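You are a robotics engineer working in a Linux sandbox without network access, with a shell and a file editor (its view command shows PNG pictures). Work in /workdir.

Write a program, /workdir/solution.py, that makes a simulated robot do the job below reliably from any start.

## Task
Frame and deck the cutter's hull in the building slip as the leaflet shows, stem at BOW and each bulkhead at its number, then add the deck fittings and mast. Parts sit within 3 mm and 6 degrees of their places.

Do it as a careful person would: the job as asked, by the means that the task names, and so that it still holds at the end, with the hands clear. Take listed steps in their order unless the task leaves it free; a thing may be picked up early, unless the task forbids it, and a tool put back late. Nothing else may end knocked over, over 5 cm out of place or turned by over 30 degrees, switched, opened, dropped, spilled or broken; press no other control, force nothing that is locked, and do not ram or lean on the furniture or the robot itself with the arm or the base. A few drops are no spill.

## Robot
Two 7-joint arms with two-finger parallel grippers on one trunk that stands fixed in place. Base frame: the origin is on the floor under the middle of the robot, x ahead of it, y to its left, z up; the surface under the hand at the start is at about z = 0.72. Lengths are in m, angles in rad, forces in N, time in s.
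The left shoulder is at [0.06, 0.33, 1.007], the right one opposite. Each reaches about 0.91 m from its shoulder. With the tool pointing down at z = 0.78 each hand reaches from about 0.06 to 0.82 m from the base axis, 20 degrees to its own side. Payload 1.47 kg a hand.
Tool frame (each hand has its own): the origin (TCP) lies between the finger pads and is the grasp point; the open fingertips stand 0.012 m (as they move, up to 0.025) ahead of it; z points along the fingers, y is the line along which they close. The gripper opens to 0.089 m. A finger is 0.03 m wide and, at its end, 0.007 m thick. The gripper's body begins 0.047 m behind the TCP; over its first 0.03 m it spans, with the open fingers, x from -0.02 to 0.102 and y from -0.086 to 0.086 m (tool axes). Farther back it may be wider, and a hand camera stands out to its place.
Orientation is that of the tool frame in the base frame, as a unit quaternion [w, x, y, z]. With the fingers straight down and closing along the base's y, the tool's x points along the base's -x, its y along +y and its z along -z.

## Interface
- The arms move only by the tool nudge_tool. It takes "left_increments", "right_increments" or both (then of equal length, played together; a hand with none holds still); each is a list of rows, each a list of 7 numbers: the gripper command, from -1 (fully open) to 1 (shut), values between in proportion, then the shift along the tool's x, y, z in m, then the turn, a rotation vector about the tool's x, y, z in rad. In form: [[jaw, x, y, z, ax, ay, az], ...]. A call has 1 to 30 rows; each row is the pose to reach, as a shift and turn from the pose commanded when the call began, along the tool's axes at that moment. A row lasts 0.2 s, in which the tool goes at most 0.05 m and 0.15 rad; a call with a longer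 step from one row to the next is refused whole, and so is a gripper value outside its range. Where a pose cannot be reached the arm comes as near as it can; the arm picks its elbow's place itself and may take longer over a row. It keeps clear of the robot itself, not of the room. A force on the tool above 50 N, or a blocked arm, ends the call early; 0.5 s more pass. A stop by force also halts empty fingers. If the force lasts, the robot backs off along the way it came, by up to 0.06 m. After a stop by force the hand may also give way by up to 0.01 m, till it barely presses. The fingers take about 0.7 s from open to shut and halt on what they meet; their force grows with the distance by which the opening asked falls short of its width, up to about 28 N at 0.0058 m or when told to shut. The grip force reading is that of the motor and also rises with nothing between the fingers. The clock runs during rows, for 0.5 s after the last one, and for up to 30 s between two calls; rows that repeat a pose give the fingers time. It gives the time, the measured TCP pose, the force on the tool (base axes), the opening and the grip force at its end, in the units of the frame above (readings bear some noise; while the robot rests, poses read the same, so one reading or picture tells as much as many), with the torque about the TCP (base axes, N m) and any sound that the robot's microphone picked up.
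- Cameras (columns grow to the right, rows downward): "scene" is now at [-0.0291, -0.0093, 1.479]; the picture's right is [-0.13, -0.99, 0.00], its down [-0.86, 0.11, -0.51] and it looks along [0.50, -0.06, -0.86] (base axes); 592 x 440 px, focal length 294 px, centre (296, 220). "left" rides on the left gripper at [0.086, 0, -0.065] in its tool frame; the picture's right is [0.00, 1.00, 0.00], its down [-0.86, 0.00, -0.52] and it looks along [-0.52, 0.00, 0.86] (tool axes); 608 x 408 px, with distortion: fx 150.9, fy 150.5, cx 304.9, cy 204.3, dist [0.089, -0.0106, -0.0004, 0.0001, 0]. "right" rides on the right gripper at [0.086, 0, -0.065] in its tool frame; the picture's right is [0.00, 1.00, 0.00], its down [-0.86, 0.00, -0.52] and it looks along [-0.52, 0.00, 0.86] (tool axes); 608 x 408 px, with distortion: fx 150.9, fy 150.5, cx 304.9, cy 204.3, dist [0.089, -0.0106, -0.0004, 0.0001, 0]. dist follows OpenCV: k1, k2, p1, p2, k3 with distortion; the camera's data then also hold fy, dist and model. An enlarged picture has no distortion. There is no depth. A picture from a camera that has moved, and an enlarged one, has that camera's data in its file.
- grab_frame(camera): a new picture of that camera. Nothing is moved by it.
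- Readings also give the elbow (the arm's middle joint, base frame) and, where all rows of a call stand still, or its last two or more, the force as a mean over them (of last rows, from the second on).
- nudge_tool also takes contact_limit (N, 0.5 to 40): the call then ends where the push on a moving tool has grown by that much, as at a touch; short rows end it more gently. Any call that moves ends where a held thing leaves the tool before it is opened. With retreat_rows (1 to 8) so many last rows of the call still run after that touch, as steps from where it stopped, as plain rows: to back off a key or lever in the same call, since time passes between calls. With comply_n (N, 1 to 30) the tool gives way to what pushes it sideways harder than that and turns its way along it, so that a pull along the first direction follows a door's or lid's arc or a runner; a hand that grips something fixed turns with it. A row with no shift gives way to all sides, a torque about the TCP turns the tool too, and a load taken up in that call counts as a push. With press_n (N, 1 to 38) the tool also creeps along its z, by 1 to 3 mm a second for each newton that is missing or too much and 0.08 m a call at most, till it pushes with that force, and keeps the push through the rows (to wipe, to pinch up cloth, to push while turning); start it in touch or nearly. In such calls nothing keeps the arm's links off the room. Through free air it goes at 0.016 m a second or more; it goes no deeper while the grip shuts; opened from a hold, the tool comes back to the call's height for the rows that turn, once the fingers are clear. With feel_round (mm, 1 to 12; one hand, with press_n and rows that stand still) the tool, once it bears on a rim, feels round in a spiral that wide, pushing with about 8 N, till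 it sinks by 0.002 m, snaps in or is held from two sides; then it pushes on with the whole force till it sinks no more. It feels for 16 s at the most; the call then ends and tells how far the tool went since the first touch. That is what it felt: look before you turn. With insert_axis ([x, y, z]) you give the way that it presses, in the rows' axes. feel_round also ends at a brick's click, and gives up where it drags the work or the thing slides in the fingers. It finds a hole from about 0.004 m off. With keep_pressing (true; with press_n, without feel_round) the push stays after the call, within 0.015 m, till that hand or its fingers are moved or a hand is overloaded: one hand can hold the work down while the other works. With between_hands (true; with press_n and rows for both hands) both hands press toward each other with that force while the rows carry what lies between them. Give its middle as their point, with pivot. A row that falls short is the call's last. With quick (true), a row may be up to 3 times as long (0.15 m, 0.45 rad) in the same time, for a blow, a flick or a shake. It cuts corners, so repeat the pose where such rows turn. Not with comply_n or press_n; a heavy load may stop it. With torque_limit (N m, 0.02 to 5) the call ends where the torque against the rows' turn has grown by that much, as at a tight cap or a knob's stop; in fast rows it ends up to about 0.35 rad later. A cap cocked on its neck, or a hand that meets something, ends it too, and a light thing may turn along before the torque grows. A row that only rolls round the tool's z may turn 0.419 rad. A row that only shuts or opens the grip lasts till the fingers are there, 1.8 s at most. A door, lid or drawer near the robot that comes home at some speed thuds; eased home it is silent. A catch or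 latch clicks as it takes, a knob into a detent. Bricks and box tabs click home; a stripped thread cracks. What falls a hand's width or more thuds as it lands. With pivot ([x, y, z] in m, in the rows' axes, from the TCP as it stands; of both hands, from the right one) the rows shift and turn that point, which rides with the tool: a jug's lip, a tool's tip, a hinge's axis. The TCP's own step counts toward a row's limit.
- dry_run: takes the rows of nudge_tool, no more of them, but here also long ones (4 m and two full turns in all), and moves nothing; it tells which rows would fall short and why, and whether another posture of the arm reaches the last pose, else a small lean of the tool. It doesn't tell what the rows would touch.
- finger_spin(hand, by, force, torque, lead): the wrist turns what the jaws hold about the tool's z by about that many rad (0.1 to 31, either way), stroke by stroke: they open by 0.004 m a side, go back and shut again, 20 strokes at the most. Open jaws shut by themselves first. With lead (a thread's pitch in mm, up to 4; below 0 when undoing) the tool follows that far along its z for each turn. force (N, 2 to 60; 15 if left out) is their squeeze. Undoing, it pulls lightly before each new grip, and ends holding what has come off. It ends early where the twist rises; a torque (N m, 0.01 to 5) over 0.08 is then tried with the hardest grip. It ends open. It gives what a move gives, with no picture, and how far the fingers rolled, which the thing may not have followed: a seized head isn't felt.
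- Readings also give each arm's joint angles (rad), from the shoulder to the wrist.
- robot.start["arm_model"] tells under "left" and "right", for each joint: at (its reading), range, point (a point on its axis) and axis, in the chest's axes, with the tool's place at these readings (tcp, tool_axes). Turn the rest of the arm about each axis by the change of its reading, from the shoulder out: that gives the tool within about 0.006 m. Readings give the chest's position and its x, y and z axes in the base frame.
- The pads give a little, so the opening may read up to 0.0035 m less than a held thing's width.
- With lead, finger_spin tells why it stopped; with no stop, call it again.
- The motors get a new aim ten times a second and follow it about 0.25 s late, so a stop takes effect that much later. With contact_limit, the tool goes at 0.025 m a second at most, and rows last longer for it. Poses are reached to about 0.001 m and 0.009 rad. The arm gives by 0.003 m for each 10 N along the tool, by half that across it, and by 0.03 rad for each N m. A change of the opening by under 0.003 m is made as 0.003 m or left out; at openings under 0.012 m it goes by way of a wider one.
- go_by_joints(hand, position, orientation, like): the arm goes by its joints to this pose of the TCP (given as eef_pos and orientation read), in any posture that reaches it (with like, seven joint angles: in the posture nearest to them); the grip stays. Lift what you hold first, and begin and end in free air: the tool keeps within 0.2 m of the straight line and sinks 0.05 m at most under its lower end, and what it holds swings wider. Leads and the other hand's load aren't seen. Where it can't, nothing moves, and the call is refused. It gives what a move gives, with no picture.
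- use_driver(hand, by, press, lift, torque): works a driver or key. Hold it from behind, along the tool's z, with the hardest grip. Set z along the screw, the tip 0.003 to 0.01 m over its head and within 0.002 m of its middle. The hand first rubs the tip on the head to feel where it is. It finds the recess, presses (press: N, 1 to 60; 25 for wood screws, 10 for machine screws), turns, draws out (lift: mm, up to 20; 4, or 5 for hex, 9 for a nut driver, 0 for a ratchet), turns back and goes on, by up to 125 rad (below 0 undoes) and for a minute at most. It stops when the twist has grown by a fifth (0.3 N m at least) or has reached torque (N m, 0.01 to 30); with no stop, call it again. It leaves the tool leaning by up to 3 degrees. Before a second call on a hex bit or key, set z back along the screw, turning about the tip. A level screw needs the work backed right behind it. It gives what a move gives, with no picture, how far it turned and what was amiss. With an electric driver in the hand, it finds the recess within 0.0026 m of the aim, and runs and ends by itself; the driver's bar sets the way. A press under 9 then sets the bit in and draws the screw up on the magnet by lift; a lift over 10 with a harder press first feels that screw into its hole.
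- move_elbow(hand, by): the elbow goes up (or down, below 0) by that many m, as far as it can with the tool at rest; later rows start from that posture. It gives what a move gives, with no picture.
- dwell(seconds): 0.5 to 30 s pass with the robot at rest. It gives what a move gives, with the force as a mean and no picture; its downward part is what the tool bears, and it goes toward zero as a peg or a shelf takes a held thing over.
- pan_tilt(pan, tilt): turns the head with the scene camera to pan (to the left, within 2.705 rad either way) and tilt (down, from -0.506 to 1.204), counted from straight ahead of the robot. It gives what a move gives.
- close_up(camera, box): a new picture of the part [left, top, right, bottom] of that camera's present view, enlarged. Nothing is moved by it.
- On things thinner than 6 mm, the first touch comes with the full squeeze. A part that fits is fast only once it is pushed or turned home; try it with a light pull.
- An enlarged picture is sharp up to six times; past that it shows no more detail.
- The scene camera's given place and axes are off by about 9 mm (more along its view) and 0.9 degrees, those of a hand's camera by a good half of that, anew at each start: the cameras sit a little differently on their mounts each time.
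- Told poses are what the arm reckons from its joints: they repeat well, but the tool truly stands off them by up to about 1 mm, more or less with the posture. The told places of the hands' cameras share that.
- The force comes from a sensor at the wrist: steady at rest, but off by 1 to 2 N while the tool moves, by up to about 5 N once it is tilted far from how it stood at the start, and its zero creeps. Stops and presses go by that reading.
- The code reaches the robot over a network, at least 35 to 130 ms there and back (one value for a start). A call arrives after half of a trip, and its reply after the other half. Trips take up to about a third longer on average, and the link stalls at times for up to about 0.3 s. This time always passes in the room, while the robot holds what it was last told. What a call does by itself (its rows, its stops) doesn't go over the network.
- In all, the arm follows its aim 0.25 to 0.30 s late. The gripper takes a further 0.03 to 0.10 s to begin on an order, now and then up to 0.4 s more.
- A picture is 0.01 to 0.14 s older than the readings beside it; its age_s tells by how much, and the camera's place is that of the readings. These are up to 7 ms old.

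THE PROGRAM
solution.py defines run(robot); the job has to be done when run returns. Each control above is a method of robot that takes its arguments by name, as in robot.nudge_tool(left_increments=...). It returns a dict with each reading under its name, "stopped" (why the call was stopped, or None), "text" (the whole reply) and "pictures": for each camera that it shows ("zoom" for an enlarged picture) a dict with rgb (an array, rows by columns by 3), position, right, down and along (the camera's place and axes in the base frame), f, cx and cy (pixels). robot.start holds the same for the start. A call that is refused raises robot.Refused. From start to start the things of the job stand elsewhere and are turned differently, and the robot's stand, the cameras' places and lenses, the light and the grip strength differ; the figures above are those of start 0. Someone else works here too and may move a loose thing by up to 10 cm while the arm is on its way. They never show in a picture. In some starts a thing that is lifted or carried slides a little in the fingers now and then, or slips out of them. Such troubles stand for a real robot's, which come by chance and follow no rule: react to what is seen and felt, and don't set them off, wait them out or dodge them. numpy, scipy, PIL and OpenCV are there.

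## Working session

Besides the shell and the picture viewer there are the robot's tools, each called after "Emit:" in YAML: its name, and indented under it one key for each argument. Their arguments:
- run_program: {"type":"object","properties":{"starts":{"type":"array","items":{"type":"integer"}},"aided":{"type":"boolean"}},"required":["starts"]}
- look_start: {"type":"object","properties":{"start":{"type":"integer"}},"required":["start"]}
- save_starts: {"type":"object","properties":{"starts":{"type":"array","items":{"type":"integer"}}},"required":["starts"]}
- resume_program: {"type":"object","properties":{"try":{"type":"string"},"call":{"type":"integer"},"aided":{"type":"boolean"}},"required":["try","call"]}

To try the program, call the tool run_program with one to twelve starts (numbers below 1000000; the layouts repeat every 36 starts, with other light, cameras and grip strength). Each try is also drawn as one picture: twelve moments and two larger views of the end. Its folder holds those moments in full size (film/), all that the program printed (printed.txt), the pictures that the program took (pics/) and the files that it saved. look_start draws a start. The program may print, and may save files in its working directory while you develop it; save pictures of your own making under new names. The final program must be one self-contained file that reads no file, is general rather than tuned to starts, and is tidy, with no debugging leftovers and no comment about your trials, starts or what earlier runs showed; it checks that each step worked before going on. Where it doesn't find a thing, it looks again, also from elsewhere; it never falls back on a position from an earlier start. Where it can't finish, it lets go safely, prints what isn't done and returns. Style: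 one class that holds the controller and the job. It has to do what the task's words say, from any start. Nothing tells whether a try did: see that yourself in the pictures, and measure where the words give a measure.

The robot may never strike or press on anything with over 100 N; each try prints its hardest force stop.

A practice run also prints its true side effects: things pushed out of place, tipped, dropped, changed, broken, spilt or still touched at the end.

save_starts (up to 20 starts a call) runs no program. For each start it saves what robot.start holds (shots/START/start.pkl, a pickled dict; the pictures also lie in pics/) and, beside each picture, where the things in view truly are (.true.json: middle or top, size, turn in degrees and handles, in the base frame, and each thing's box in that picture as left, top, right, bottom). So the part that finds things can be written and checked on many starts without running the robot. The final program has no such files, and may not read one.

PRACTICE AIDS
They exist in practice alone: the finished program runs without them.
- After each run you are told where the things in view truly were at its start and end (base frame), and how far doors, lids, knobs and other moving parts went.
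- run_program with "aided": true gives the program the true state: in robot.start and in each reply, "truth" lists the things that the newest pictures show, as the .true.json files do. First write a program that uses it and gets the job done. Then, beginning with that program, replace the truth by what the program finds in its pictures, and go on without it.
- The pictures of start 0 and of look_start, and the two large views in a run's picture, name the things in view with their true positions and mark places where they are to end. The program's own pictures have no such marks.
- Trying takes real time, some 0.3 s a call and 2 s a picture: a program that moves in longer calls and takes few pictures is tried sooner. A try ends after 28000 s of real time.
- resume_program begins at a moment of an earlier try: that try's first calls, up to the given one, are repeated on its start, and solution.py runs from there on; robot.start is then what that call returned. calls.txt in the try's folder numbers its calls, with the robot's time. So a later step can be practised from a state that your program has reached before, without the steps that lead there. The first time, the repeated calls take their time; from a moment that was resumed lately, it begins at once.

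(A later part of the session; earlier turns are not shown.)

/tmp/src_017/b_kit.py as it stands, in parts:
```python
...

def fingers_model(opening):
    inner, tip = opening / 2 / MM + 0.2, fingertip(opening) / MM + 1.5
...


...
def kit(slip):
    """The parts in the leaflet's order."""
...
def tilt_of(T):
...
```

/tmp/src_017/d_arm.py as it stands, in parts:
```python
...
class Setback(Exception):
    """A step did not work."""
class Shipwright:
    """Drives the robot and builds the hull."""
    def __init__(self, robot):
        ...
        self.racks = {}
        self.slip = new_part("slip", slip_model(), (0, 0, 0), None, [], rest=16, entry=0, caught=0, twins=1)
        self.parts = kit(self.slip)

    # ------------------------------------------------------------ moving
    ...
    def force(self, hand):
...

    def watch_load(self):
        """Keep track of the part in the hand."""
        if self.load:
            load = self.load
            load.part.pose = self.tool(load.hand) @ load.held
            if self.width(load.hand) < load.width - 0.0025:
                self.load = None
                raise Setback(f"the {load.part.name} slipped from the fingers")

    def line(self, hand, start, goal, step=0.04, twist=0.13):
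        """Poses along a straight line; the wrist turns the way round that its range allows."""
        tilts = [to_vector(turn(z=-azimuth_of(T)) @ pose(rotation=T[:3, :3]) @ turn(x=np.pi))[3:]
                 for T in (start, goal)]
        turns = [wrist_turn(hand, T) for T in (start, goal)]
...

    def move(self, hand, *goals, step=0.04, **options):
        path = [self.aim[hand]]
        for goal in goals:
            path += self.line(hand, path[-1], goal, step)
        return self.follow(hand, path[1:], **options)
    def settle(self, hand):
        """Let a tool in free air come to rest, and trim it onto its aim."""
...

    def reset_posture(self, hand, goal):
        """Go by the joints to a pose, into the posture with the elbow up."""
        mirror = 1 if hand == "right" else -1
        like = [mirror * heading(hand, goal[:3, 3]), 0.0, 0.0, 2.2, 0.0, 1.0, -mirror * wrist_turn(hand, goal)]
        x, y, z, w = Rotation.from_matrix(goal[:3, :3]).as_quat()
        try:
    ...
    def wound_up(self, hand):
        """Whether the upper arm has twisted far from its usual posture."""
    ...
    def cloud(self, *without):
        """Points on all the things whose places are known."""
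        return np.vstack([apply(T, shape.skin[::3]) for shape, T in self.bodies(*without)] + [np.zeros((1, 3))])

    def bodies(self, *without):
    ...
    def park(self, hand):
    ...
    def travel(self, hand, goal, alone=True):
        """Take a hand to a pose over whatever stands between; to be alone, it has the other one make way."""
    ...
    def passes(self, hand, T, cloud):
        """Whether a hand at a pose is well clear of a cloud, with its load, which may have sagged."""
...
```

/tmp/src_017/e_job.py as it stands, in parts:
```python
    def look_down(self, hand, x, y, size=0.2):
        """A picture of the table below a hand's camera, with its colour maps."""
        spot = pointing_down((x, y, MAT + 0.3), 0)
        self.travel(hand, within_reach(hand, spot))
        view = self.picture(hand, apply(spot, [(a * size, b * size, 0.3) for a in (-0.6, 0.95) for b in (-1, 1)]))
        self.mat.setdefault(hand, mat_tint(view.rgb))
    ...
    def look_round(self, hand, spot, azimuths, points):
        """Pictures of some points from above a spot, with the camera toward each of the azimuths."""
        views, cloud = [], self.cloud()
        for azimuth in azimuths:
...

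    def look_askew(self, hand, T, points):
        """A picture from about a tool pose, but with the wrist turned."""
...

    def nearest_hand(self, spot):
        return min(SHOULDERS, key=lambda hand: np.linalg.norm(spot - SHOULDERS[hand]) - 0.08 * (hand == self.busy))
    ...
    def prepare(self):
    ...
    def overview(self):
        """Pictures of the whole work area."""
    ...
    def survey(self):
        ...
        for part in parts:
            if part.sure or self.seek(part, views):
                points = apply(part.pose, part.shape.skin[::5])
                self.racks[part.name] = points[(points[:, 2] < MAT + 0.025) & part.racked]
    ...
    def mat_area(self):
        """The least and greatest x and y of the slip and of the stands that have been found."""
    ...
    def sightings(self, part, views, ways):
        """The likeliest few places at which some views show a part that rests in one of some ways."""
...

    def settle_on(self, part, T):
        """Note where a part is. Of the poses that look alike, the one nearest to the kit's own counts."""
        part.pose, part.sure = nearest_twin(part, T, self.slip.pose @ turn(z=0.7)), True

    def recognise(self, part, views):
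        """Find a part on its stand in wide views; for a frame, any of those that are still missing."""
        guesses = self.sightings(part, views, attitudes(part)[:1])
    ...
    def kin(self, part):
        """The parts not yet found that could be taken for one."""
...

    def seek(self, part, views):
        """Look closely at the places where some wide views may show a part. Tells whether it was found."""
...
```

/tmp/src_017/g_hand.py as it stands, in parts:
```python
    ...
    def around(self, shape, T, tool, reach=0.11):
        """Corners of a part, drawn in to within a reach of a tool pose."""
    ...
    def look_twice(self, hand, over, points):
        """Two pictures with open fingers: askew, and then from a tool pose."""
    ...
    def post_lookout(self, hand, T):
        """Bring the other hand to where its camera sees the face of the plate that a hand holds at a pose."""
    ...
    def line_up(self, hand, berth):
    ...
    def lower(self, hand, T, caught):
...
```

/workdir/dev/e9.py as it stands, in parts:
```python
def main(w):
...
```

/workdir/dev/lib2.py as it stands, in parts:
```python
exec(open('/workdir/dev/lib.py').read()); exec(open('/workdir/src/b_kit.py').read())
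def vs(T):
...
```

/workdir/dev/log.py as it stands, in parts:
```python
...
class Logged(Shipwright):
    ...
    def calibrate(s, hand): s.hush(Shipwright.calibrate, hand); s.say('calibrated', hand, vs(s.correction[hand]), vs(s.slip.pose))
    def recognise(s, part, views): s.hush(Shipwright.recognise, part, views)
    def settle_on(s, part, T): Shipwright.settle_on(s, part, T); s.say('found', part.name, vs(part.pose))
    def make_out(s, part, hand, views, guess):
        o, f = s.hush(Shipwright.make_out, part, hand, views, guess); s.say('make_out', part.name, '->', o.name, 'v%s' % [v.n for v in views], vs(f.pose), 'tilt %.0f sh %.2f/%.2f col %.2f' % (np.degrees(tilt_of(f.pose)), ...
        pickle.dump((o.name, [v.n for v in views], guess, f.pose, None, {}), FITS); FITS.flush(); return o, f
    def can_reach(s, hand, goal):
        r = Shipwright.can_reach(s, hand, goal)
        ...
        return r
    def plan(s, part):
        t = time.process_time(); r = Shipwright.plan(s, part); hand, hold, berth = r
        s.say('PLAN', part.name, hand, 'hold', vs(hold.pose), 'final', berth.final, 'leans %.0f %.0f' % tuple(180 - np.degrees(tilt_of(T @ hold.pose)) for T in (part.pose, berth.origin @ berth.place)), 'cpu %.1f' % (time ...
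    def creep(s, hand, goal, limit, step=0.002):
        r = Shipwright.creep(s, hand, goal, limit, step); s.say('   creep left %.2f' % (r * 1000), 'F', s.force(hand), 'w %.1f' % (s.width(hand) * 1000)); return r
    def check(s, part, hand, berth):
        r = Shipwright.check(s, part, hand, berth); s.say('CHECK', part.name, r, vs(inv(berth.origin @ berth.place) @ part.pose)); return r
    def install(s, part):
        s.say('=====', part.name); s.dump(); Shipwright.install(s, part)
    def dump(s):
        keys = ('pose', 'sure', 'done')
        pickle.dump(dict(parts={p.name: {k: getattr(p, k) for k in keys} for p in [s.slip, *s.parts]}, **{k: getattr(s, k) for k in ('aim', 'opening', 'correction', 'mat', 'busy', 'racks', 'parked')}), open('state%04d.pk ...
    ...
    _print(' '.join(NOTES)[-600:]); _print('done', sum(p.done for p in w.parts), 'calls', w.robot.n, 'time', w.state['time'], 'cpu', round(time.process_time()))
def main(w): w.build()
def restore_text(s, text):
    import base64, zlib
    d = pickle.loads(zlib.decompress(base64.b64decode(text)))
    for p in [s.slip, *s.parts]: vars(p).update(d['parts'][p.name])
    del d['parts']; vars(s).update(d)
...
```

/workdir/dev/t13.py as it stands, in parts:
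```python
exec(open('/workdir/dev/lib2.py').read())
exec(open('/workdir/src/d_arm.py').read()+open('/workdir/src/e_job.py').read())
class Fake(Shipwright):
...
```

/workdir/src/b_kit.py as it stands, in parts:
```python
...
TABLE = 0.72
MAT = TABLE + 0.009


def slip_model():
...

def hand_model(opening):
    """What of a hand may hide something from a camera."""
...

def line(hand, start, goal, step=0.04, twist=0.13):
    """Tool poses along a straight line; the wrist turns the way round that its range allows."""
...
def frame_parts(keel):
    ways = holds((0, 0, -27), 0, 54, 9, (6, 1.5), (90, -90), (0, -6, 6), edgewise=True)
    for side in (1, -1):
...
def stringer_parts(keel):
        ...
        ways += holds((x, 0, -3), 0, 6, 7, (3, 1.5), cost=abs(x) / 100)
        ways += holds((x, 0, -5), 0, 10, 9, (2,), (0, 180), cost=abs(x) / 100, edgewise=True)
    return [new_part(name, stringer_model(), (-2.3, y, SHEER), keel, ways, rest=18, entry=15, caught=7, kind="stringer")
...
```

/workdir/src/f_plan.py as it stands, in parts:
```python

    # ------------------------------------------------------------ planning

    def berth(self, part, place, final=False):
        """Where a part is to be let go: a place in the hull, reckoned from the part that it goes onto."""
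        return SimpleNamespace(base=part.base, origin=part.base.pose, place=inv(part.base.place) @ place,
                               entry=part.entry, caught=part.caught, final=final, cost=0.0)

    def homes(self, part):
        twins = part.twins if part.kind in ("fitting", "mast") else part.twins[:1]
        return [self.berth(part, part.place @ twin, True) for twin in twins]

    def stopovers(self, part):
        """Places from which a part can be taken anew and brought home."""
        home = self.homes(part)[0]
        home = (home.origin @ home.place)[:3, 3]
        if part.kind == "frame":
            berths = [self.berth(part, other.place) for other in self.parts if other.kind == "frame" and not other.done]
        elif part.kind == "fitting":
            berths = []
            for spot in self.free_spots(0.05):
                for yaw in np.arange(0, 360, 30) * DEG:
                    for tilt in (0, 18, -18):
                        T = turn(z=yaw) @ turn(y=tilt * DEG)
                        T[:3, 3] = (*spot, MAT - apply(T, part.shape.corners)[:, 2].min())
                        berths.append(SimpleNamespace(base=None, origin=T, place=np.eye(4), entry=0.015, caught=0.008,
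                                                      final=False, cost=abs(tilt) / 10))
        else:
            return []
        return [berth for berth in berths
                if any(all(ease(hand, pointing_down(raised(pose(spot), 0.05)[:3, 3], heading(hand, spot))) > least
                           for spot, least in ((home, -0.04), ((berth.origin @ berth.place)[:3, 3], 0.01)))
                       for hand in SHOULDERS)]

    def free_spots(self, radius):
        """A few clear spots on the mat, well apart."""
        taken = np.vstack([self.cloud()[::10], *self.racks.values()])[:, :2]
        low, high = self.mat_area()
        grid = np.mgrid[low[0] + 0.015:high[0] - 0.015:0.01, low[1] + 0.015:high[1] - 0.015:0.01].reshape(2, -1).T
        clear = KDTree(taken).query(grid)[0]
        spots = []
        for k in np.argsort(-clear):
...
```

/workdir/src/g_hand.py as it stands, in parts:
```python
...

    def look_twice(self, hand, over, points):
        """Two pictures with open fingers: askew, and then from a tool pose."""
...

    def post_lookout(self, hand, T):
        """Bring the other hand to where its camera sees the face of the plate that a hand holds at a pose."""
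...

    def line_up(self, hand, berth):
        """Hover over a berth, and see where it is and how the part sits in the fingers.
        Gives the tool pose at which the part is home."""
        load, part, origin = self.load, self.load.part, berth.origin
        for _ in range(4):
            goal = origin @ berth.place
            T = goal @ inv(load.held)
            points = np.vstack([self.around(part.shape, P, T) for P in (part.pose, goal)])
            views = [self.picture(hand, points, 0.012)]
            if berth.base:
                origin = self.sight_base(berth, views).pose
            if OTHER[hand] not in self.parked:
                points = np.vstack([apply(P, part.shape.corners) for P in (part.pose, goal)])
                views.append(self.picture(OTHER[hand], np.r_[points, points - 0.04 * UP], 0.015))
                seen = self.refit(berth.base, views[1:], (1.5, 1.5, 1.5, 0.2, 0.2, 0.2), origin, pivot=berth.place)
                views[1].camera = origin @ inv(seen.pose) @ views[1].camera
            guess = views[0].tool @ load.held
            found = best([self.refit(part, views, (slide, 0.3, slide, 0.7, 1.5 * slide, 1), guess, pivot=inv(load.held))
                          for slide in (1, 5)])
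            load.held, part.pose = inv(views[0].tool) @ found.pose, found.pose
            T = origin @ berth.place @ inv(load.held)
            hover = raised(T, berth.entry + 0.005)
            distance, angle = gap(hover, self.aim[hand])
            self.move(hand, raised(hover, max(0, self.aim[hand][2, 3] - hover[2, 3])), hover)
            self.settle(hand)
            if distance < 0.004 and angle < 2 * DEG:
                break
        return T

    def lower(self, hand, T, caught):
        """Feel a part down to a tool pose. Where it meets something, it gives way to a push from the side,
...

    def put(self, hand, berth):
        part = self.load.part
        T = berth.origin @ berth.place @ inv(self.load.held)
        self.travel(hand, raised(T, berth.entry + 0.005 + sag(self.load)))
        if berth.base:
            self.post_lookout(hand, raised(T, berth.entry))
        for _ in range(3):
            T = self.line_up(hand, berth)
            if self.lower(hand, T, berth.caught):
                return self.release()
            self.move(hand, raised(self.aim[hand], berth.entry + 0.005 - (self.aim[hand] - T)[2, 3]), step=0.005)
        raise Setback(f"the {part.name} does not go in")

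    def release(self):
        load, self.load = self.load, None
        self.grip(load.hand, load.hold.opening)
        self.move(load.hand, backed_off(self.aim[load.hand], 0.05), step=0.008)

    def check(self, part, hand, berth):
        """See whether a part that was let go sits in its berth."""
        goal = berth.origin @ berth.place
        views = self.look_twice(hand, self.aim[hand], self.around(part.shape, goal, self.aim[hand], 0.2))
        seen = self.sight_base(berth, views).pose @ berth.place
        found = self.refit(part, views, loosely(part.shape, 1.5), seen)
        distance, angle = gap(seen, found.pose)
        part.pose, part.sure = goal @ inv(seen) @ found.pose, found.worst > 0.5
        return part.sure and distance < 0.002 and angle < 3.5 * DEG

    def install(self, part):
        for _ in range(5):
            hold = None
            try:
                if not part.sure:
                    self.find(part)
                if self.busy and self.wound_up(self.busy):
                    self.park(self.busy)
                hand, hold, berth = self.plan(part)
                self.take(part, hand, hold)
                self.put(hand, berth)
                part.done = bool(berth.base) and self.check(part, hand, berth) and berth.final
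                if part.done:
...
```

View /workdir/pics/m.png

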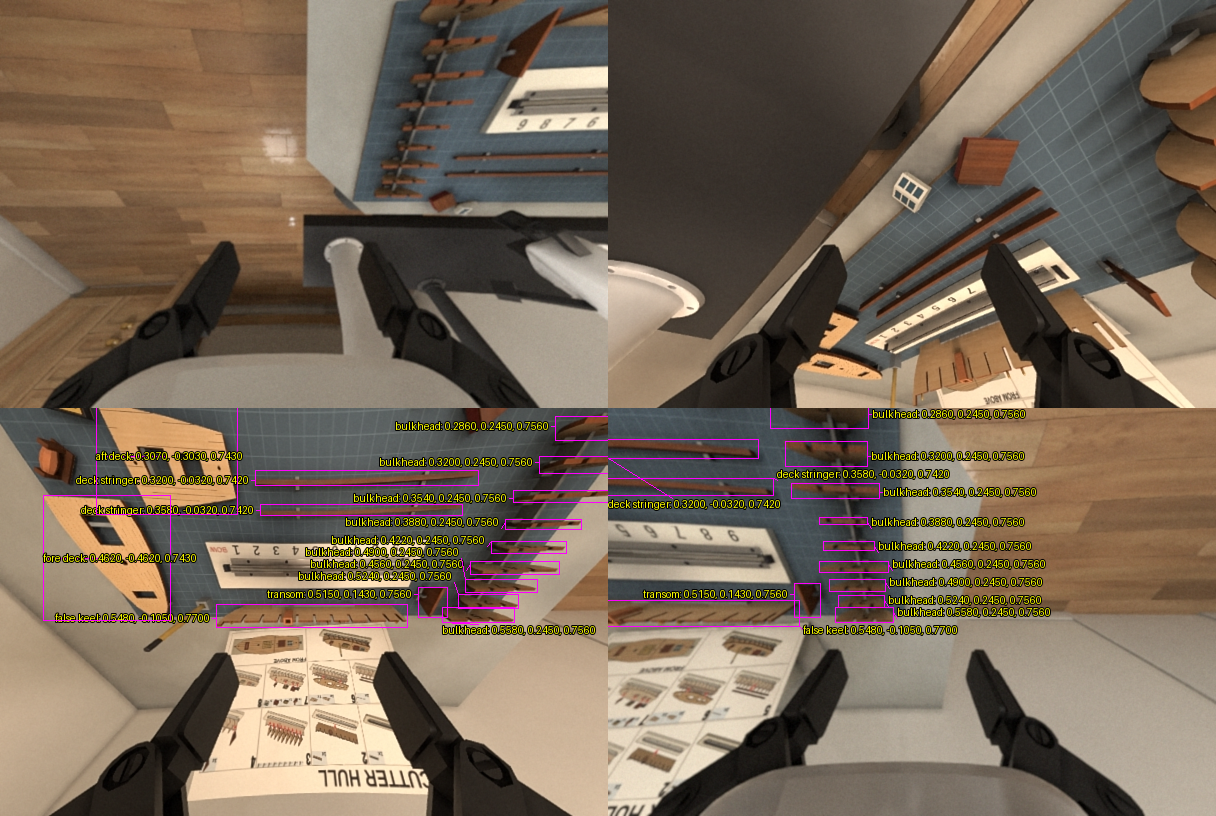

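```bash
cd /workdir && python3 - <<'EOF'
import cv2,numpy as np,json
def ray(p,u,v):
    if 'dist' in p:
        x,y=cv2.undistortPoints(np.array([[[u,v]]],float),np.array([[p['f'],0,p['cx']],[0,p['fy'],p['cy']],[0,0,1]]),np.array(p['dist']))[0,0]
    else: x,y=(u-p['cx'])/p['f'],(v-p['cy'])/p['f']
    return np.array(p['along'])+x*np.array(p['right'])+y*np.array(p['down'])
R=json.load(open('start0/pics/000_right.json')); S=json.load(open('start0/pics/000_scene.json'))
def meet(p,a,q,b):
    d,e=ray(p,*a),ray(q,*b); A=np.array([d,-e]).T; t=np.linalg.lstsq(A,np.array(q['position'])-p['position'],rcond=None)[0]
    return np.array(p['position'])+t[0]*d, np.array(q['position'])+t[1]*e
print(meet(R,(188,393),S,(366,56)))
r=ray(S,222,69); print([np.array(S['position'])+r*(z-1.479)/r[2] for z in (.9,.95,1.0)])
r=ray(S,241,163); print(np.array(S['position'])+r*(.72-1.479)/r[2])
r=ray(R,230,218); print([np.array(R['position'])+r*(z-1.075)/r[2] for z in (.72,.76)])
EOF
```

```text
(array([ 0.75239817, -0.30349009,  1.00156361]), array([ 0.75110149, -0.30606132,  1.00104342]))
[array([0.90416981, 0.11483466, 0.9       ]), array([0.82357656, 0.10411492, 0.95      ]), array([0.74298331, 0.09339517, 1.        ])]
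[0.65669496 0.09012757 0.72      ]
[array([ 0.62087539, -0.33221966,  0.7202    ]), array([ 0.59148098, -0.30836393,  0.7602    ])]
```

```bash
cd /workdir && python3 - <<'EOF'
import re
def sub(s,a,b,new):
    i=s.index(a); j=s.index(b,i) if b else len(s); return s[:i]+new+s[j:]
p='/workdir/src/b_kit.py'; s=open(p).read()
s=s.replace('''def line(hand''','''def roomy(T, cloud):
    """The nearest pose over a tool pose at which the fingers can open and shut freely."""
    while min(room(T, opening, cloud) for opening in (0, OPEN / 2, OPEN)) < 0.012:
        T = raised(T, 0.01)
    return T


def line(hand''')
s=s.replace('''MAT = TABLE + 0.009
''','''MAT = TABLE + 0.009
EASEL = np.array([(x, 185 + 105 * s, 290 * s - 25) for x in range(-200, 231, 6) for s in np.linspace(0, 1, 50)]) * MM
''')
s=s.replace("(6, 1.5), (90, -90)","(6, 1.5, 0.3), (90, -90)").replace("10, 9, (2,), (0, 180)","10, 9, (2, 0.8), (0, 180)")
open(p,'w').write(s)

p='/workdir/src/d_arm.py'; s=open(p).read()
s=s.replace('''        self.slip = new_part("slip", slip_model(), (0, 0, 0), None, [], rest=16, entry=0, caught=0, twins=1)
        self.parts = kit(self.slip)
''','''        self.slip = new_part("slip", slip_model(), (0, 0, 0), None, [], rest=16)
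        self.steps = leaflet(self.slip)
        self.parts = [part for step in self.steps for part in step]
''')
s=sub(s,'    def watch_load','    def move(','''    def watch_load(self):
        """Keep track of the part in the hand."""
        if self.load:
            load, width = self.load, self.width(self.load.hand)
            load.part.pose = self.tool(load.hand) @ load.held
            if width < 0.002:
                self.load = None
                raise Setback(f"the {load.part.name} slipped from the fingers")
            if abs(width - load.width) > 0.003:
                load.width = width
                raise Setback(f"the {load.part.name} turned in the fingers")

''')
s=s.replace("self.line(","line(")
s=s.replace('''        like = [mirror * heading(hand, goal[:3, 3]), 0.0, 0.0, 2.2, 0.0, 1.0, -mirror * wrist_turn(hand, goal)]
''','''        roll, bend, twist = wrist_angles(hand, goal)
        like = [mirror * heading(hand, goal[:3, 3]), 0.0, 0.0, 2.2, mirror * roll, bend, -mirror * twist]
''')
s=s.replace('''    def reset_posture''','''    def open_up(self, hand):
        """Have the fingers open wide, after rising to where there is room for that."""
        if self.opening[hand] != OPEN:
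            T = roomy(self.aim[hand], self.cloud())
            if T is not self.aim[hand]:
                self.move(hand, T, step=0.01)
            self.opening[hand] = OPEN

    def reset_posture''')
s=s.replace('''        """Points on all the things whose places are known."""
        return np.vstack([apply(T, shape.skin[::3]) for shape, T in self.bodies(*without)] + [np.zeros((1, 3))])
''','''        """Points on all the things whose places are known, and on the leaflet that stands behind the slip."""
        if self.slip.pose is None:
            return np.zeros((1, 3))
        return np.vstack([apply(T, shape.skin[::3]) for shape, T in self.bodies(*without)]
                         + [apply(self.slip.pose, EASEL)])
''')
s=s.replace('''    def creep(''','''    def clear_over(self, hand, T):
        """The lowest pose over a tool pose at which a hand and its load are well clear of everything."""
        cloud = self.cloud(self.load.part)
        while not self.passes(hand, T, cloud):
            T = raised(T, 0.01)
        return T

    def creep(''')
open(p,'w').write(s)

p='/workdir/src/e_job.py'; s=open(p).read()
s=s.replace("fingers_model(","hand_model(")
s=s.replace('''        spot = pointing_down((x, y, MAT + 0.3), 0)
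        self.travel''','''        spot = pointing_down((x, y, MAT + 0.3), 0)
        self.open_up(hand)
        self.travel''')
s=sub(s,'''        views, cloud = [], self.cloud()''','    def look_askew','''        views = []
        self.open_up(hand)
        for azimuth in azimuths:
            self.travel(hand, roomy(within_reach(hand, pointing_down(spot, azimuth)), self.cloud()))
            views.append(self.picture(hand, points))
        return views

''')
s=sub(s,'    def look_askew','    def nearest_hand','''    def look_twice(self, hand, T, points):
        """Two pictures from over a tool pose, the first with the wrist turned aside."""
        views = self.look_round(hand, T[:3, 3], [azimuth_of(T) - np.copysign(1.1, wrist_turn(hand, T))], points)
        self.travel(hand, roomy(T, self.cloud()))
        return views + [self.picture(hand, points)]

''')
s=s.replace('''            if part.sure or self.seek(part, views):
                points''','''            for guess in [] if part.sure else self.sightings(part, views, attitudes(part)):
                if not part.sure:
                    self.examine(part, guess)
            if part.sure:
                points''')
s=sub(s,'    def settle_on','    def recognise','''    def settle_on(self, part, T):
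        """Note where a part is. Of the poses that look alike, the one nearest to its last or to the kit's counts."""
        like = part.haunts[-1] if part.haunts else self.slip.pose @ turn(z=0.7)
        part.pose, part.sure = nearest_twin(part, T, like), True

''')
s=sub(s,'    def seek(',None,'''    def look_over(self, points, height):
        """Three pictures of some points and what is near them, from at least a height over them."""
        spot = np.r_[(points.min(0) + points.max(0))[:2] / 2, points[:, 2].max() + height]
        hand = self.nearest_hand(spot)
        views = self.look_round(hand, spot, heading(hand, spot) + np.array([-1.2, 0, 1.2]), points)
        for view in views:
            view.maps = colour_maps(view, self.mat[hand])
        return views

    def make_out(self, part, views, guesses):
        """Fits of a part that may lie anywhere and anyhow in some views, the best first."""
        others, (low, high) = self.bodies(part), self.mat_area()
        guesses = [*guesses, *hunt(views, part.shape, others, guesses, (low - 0.1, high + 0.1))]
        fits = [self.refit(part, views, loosely(part.shape, 4), T @ way) for T in guesses for way in look_alikes(part)]
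        for found in fits:
            found.colouring = colouring(views, part.shape, found.pose, others)
        return sorted(fits, key=lambda found: -merit(found) - 0.4 * found.colouring)

    def examine(self, part, guess):
        """Look closely at where a part may be, and note it, or its kin, if it is there."""
        corners = apply(guess, part.shape.corners)
        views = self.look_over(np.r_[corners - (0.02, 0.02, 0), corners + (0.02, 0.02, 0)],
                               max(0.085, 0.5 * np.ptp(corners, axis=0).max()))
        first = self.make_out(part, views, [guess])[0]
        owner, found = max(((other, self.refit(other, views, loosely(other.shape, 2), first.pose))
                            for other in self.kin(part)), key=lambda pair: merit(pair[1]))
        if merit(found) > 0.62 and first.colouring > 0.35:
            self.settle_on(owner, found.pose)

    def find(self, part):
        """Make sure of where a part is, looking ever more widely."""
        if part.pose is not None:
            part.haunts.append(part.pose)
        part.pose = None
        for reach in (0.12, 0.25, None) if part.haunts else (None, None):
            if reach:
                corners = apply(part.haunts[-1], part.shape.corners) * (1, 1, 0) + MAT * UP
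                views = self.look_over(np.r_[corners - (reach, reach, 0), corners + (reach, reach, 0)], 0.15 + reach / 2)
            else:
                views = self.overview()
            tried = []
            for found in self.make_out(part, views, part.haunts[-2:]):
                if len(tried) < 3 and merit(found) > 0.35 and all(gap(found.pose, T)[0] > 0.03 for T in tried):
                    tried.append(found.pose)
                    self.examine(part, found.pose)
                    if part.sure:
                        return
        raise Setback(f"the {part.name} was not found")
''')
open(p,'w').write(s)

open('/workdir/src/f_plan.py','w').write('''
    # ------------------------------------------------------------ planning

    def berths(self, part):
        """The poses in which a part may end, reckoned from the part that it goes onto."""
        twins = part.twins if part.kind in ("fitting", "mast") else part.twins[:1]
        return [inv(part.base.place) @ part.place @ twin for twin in twins]

    def costs(self, part, T, rise):
        """What it costs each hand (rows) to have a part at a pose by each of its holds (columns)."""
        corners = apply(T, part.shape.corners)
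        floor = np.clip(corners[:, 2].min(), TABLE, MAT)
        stands = np.vstack([np.zeros((1, 3))] + [points for name, points in self.racks.items() if name != part.name])
        cloud, stands = (points[np.all((points > corners.min(0) - 0.25) & (points < corners.max(0) + 0.25), 1)]
                         for points in (self.cloud(part), stands))
        costs = np.full((2, len(part.holds)), np.inf)
        for k, hold in enumerate(part.holds):
            tool = T @ hold.pose
            lowest = lowest_of_hand(tool, hold.opening)
            if tool[2, 2] < -0.45 and lowest > floor + 0.001:
                free = min(room(P, hold.opening, cloud, 0.004) for P in (tool, backed_off(tool, 0.03)))
                if free > 0.0003:
                    crowding = 500 * (0.004 - free) + 100 * (0.003 - room(tool, hold.opening, stands, 0.003))
                    costs[:, k] = [strain(hand, tool, rise) + crowding + 1.5 * (lowest < MAT + 0.0005)
                                   for hand in SHOULDERS]
        return costs

    def routes(self, part):
        """Ways to bring a part to a berth, each as the hands and holds in turn, with the berth.
        Those in which it changes hands come last."""
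        hands, holds, berths = list(SHOULDERS), part.holds, self.berths(part)
        own = np.array([hold.cost + sum(2.0 if other is hold else 0.7 * (other.family == hold.family)
                                        for other in part.setbacks) for hold in holds])
        picks = self.costs(part, part.pose, part.lift) + own + [[0.2 * (hand != self.busy)] for hand in hands]
        puts = np.array([self.costs(part, part.base.pose @ berth, part.entry + 0.01) for berth in berths])
        homes, puts = puts.argmin(0), puts.min(0)

        def route(*grips):
            return [(hands[side], holds[k]) for side, k in grips], berths[homes[grips[-1]]]

        def partner(hold, costs):
            others = (k for k, in cheapest(costs) if hold.pose[:3, 2] @ holds[k].pose[:3, 2] < 0.55)
            return next((k for k in islice(others, 40) if go_together(hold, holds[k])), None)

        for grip in cheapest(picks + puts, 12):
            yield route(grip)
        puts, relays = puts + own, []
        for side, k in cheapest(puts)[:120]:
            first = partner(holds[k], picks[1 - side])
            if first is not None:
                relays.append((picks[1 - side, first] + puts[side, k], (1 - side, first), (side, k)))
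        for _, *grips in sorted(relays):
            yield route(*grips)
        relays = []
        for (k,), side in product(cheapest(own)[:200], (0, 1)):
            first, last = partner(holds[k], picks[side]), partner(holds[k], puts[side])
            if first is not None and last is not None:
                relays.append((picks[side, first] + own[k] + puts[side, last], (side, first), (1 - side, k), (side, last)))
        for _, *grips in sorted(relays):
            yield route(*grips)

    def plan(self, part):
        """The easiest route for a part whose ends the robot itself reckons to be in reach."""
        beyond = []
        for grips, berth in self.routes(part):
            ends = [(hand, T @ hold.pose) for (hand, hold), T in ((grips[0], part.pose), (grips[-1], part.base.pose @ berth))]
            if not any(hand == other and np.all(np.array(gap(T, P)) < (0.02, 0.1))
                       for hand, T in ends for other, P in beyond):
                missed = [(hand, T) for hand, T in ends if not self.can_reach(hand, T)]
                if not missed:
                    return grips, berth
                beyond += missed
        raise Setback(f"there is no way to take the {part.name}")

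    def meeting(self, hand, hold):
        """A pose low over the mat to which the load can be brought for a hand to take it over by a hold."""
        load, cloud = self.load, self.cloud(self.load.part)
        grips = {load.hand: (inv(load.held), load.hold.opening), hand: (hold.pose, hold.opening)}
        left, right = (grips[side][0] for side in SHOULDERS)
        across, down = right[:3, 2] - left[:3, 2], right[:3, 2] + left[:3, 2] + 0.01 * left[:3, 0]
        level = pose(rotation=Rotation.align_vectors([(0, 1, 0), -UP], unit(np.array([across, down])), [np.inf, 1])[0].as_matrix())
        level = level @ pose(-(left + right)[:3, 3] / 2)
        spot = pose((self.slip.pose[0, 3] - 0.09, self.slip.pose[1, 3] / 3, MAT + 0.14))
        meetings = [spot @ turn(z=yaw) @ turn(x=tip) @ turn(y=roll * DEG) @ level
                    for yaw in (0, -0.35, 0.35) for tip in (0, -0.3, 0.3) for roll in range(0, 360, 20)]
        costs = np.array([sum(strain(side, T @ tool) for side, (tool, _) in grips.items()) for T in meetings])
        for k, in cheapest(costs)[:12]:
            T = raised(meetings[k], -0.08)
            while (not self.passes(load.hand, T @ inv(load.held), cloud)
                   or apply(T, load.part.shape.corners)[:, 2].min() < MAT + 0.04
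                   or any(room(T @ tool, OPEN, cloud) < 0.02 or lowest_of_hand(T @ tool, opening) < MAT + 0.04
                          for tool, opening in grips.values())):
                T = raised(T, 0.01)
            if all(self.can_reach(side, T @ tool) for side, (tool, _) in grips.items()):
                return T
        raise Setback(f"the hands cannot meet with the {load.part.name}")
''')

p='/workdir/src/g_hand.py'; s=open(p).read()
s=sub(s,'    def look_twice','    def post_lookout','''    def seize(self, part, hand, hold, away):
        """Close a hand on a part, coming straight from a pose away from it. Gives the part as the hand's load."""
        pick = part.pose @ hold.pose
        start = away(pick, gap(self.aim[hand], pick)[0])
        self.opening[hand] = hold.opening
        self.move(hand, start, step=0.01)
        self.settle(hand)
        there = self.creep(hand, pick, 6, 0.004) < 0.003
        if there:
            self.grip(hand, 0)
        if not there or not max(0.003, hold.width - 0.004) < self.width(hand) < hold.width + 0.003:
            self.grip(hand, hold.opening)
            self.creep(hand, start, 12, 0.005)
            raise Setback(f"the fingers did not {'close on' if there else 'get to'} the {part.name}")
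        slide = to_vector(inv(self.tool(hand)) @ pick) * (1, 0, 1, 0, 1, 0)
        return SimpleNamespace(part=part, hand=hand, hold=hold, width=self.width(hand), source=self.aim[hand],
                               held=from_vector(slide) @ inv(hold.pose))

    def take(self, part, hand, hold):
        pick = part.pose @ hold.pose
        views = self.look_twice(hand, backed_off(pick, 0.05), self.around(part.shape, part.pose, pick))
        found = self.refit(part, views, loosely(part.shape, 2))
        part.sure = False
        if found.worst < (0.45 if part.haunts else 0.55):
            raise Setback(f"the {part.name} is not where it was")
        part.pose = found.pose
        part.haunts.append(part.pose)
        self.load = self.seize(part, hand, hold, backed_off)
        self.creep(hand, raised(self.aim[hand], part.lift), 12, 0.005)

    def hand_over(self, hand, hold):
        """Have a hand take the load over from the other one."""
        load, part = self.load, self.load.part
        self.travel(load.hand, self.meeting(hand, hold) @ inv(load.held))
        self.open_up(hand)
        self.travel(hand, withdrawn(part.pose @ hold.pose, 0.075), alone=False)
        views = [self.picture(side, self.around(part.shape, part.pose, self.tool(side) @ shift(z=ahead)), 0.015)
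                 for side, ahead in ((hand, 0.075), (load.hand, 0))]
        found = best([self.refit(part, views, (slide, 1, slide, 2, 1.5 * slide, 1.5), pivot=inv(load.held))
                      for slide in (1.5, 5)])
        part.pose, load.held = found.pose, inv(self.tool(load.hand)) @ found.pose
        self.load = self.seize(part, hand, hold, withdrawn)
        lowest = min(apply(part.pose, part.shape.corners)[:, 2].min(), lowest_of_hand(self.aim[hand], hold.opening))
        self.load.source = raised(self.aim[hand], MAT + 0.002 - lowest)
        try:
            self.grip(load.hand, load.hold.opening)
        finally:
            self.move(load.hand, withdrawn(self.aim[load.hand], 0.07), step=0.008)

    def sight_base(self, part, views, guess):
        """Where the part that another goes onto stands in some views. The hull may lean in the slip."""
        doubt = loosely(part.base.shape, 1) * (1, 1, 1, 0, 1, 1) + (0, 0, 0, 1.2, 0, 0)
        return self.refit(part.base, views, doubt, guess, pivot=inv(part.base.place))

''')
s=sub(s,'    def line_up','    def lower','''    def line_up(self, hand, berth):
        """Hover over a berth, and see where it is and how the part sits in the fingers.
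        Gives the tool pose at which the part is home."""
        load, part, origin = self.load, self.load.part, self.load.part.base.pose
        for _ in range(4):
            goal = origin @ berth
            T = goal @ inv(load.held)
            points = np.vstack([self.around(part.shape, P, T) for P in (part.pose, goal)])
            views = [self.picture(hand, points, 0.012)]
            origin = self.sight_base(part, views, origin).pose
            if OTHER[hand] not in self.parked:
                points = np.vstack([apply(P, part.shape.corners) for P in (part.pose, goal)])
                views.append(self.picture(OTHER[hand], np.r_[points, points - 0.04 * UP], 0.015))
                seen = self.refit(part.base, views[1:], (1.5, 1.5, 1.5, 0.2, 0.2, 0.2), origin, pivot=berth)
                views[1].camera = origin @ inv(seen.pose) @ views[1].camera
            guess = views[0].tool @ load.held
            found = best([self.refit(part, views, (slide, 0.3, slide, 0.7, 1.5 * slide, 1), guess, pivot=inv(load.held))
                          for slide in (1, 5)])
            load.held, part.pose = inv(views[0].tool) @ found.pose, found.pose
            T = origin @ berth @ inv(load.held)
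            hover = raised(T, part.entry + 0.005)
            distance, angle = gap(hover, self.aim[hand])
            self.move(hand, raised(hover, max(0, self.aim[hand][2, 3] - hover[2, 3])), hover, step=0.01)
            self.settle(hand)
            if distance < 0.004 and angle < 2 * DEG:
                break
        return T

''')
s=sub(s,'    def put(',None,'''    def put(self, hand, berth):
        part = self.load.part
        T = part.base.pose @ berth @ inv(self.load.held)
        self.travel(hand, raised(T, part.entry + 0.005 + sag(self.load)))
        self.post_lookout(hand, raised(T, part.entry))
        for _ in range(3):
            T = self.line_up(hand, berth)
            if self.lower(hand, T, part.caught):
                return self.release()
            self.move(hand, raised(self.aim[hand], part.entry + 0.005 - (self.aim[hand] - T)[2, 3]), step=0.005)
        raise Setback(f"the {part.name} does not go in")

    def release(self):
        load, self.load = self.load, None
        self.grip(load.hand, load.hold.opening)
        self.move(load.hand, backed_off(self.aim[load.hand], 0.05), step=0.008)

    def set_down(self):
        """Put the load back, or on the mat below where it changed hands."""
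        hand, source = self.load.hand, self.load.source
        self.travel(hand, self.clear_over(hand, raised(source, self.load.part.lift)))
        self.creep(hand, source, 5, 0.004)
        self.release()

    def check(self, part, hand, berth):
        """See whether a part that was let go sits in its berth."""
        goal = part.base.pose @ berth
        views = self.look_twice(hand, self.aim[hand], self.around(part.shape, goal, self.aim[hand], 0.2))
        seen = self.sight_base(part, views, part.base.pose).pose @ berth
        found = self.refit(part, views, loosely(part.shape, 1.5), seen)
        miss = to_vector(inv(seen) @ found.pose)
        miss[2] = max(miss[2], 0)
        part.pose, part.sure = goal @ from_vector(miss), found.worst > 0.5
        return part.sure and np.linalg.norm(miss[:3]) < 0.0024 and np.linalg.norm(miss[3:]) < 3.5 * DEG

    def install(self, part):
        """Make one try at fitting a part."""
        grips = []
        try:
            if self.load:
                self.set_down()
            for other in self.parts:
                if not other.sure and (other is part or other.haunts):
                    self.find(other)
            for hand in SHOULDERS:
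                if hand != self.busy or self.wound_up(hand):
                    self.park(hand)
            grips, berth = self.plan(part)
            self.take(part, *grips[0])
            for hand, hold in grips[1:]:
                self.hand_over(hand, hold)
            self.put(grips[-1][0], berth)
            part.done = self.check(part, grips[-1][0], berth)
        except Setback as setback:
            print(f"{setback}.")
            part.setbacks += [hold for _, hold in grips]

    def build(self):
        self.prepare()
        for step in self.steps:
            self.complete(step)
        for hand in SHOULDERS:
            self.park(hand)

    def complete(self, step):
        """Fit the parts of one step of the leaflet. One that fails twice running waits for the others."""
        for part in 4 * step:
            for _ in range(2):
                if not part.done:
                    self.install(part)
        if not all(part.done for part in step):
            raise Setback("a part could not be fitted")


def run(robot):
    Shipwright(robot).build()
''')
open(p,'w').write(s)

p='/workdir/dev/log.py'; s=open(p).read()
s=sub(s,'    def make_out','    def can_reach','''    def make_out(s, part, views, guesses):
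        t = time.process_time(); F = s.hush(Shipwright.make_out, part, views, guesses); f = F[0]
        s.say('make_out', part.name, 'v%s' % [v.n for v in views], vs(f.pose), 'tilt %.0f sh %.2f/%.2f n %d col %.2f' % (np.degrees(tilt_of(f.pose)), f.share, f.worst, f.count, f.colouring), 'cpu %.0f' % (time.process_time() - t))
        pickle.dump((part.name, [v.n for v in views], None, f.pose, None, {}), FITS); FITS.flush(); return F
''')
s=sub(s,'    def plan','    def creep','''    def plan(s, part):
        t = time.process_time(); r = Shipwright.plan(s, part); grips, berth = r
        s.say('PLAN', part.name, *[h + ' ' + vs(o.pose) for h, o in grips], 'leans %.0f %.0f' % tuple(180 - np.degrees(tilt_of(T @ g[1].pose)) for T, g in ((part.pose, grips[0]), (part.base.pose @ berth, grips[-1]))), 'cpu %.1f' % (time.process_time() - t)); return r
    def meeting(s, hand, hold):
        T = Shipwright.meeting(s, hand, hold); s.say('MEET', vs(T), 'leans %.0f %.0f' % tuple(180 - np.degrees(tilt_of(T @ P)) for P in (inv(s.load.held), hold.pose))); return T
    def seize(s, part, hand, hold, away):
        r = Shipwright.seize(s, part, hand, hold, away); s.say('   seized', part.name, hand, 'w %.1f' % (r.width * 1000), 'F', s.force(hand)); return r
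''')
s=s.replace("vs(inv(berth.origin @ berth.place) @ part.pose)","vs(inv(part.base.pose @ berth) @ part.pose)")
s=s.replace("keys = ('pose', 'sure', 'done')","keys = ('pose', 'sure', 'done', 'haunts')")
s=s.replace("s.say('=====', part.name); s.dump(); Shipwright.install(s, part)","s.say('=====', part.name); s.load or s.dump(); Shipwright.install(s, part)")
open(p,'w').write(s)
open('/workdir/dev/e9.py','w').write('''def main(w):
    w.restore_text(STATE)
    for step in w.steps: w.complete(step)
    for hand in SHOULDERS: w.park(hand)
''')
EOF
./mk.sh dev/log.py; python3 -m pyflakes solution.py 2>&1 | head; grep -n "pads\|kit(" solution.py
```

```text
python3.13: No module named pyflakes
420:    """A tool pose moved upward in the plane of its pads."""
```

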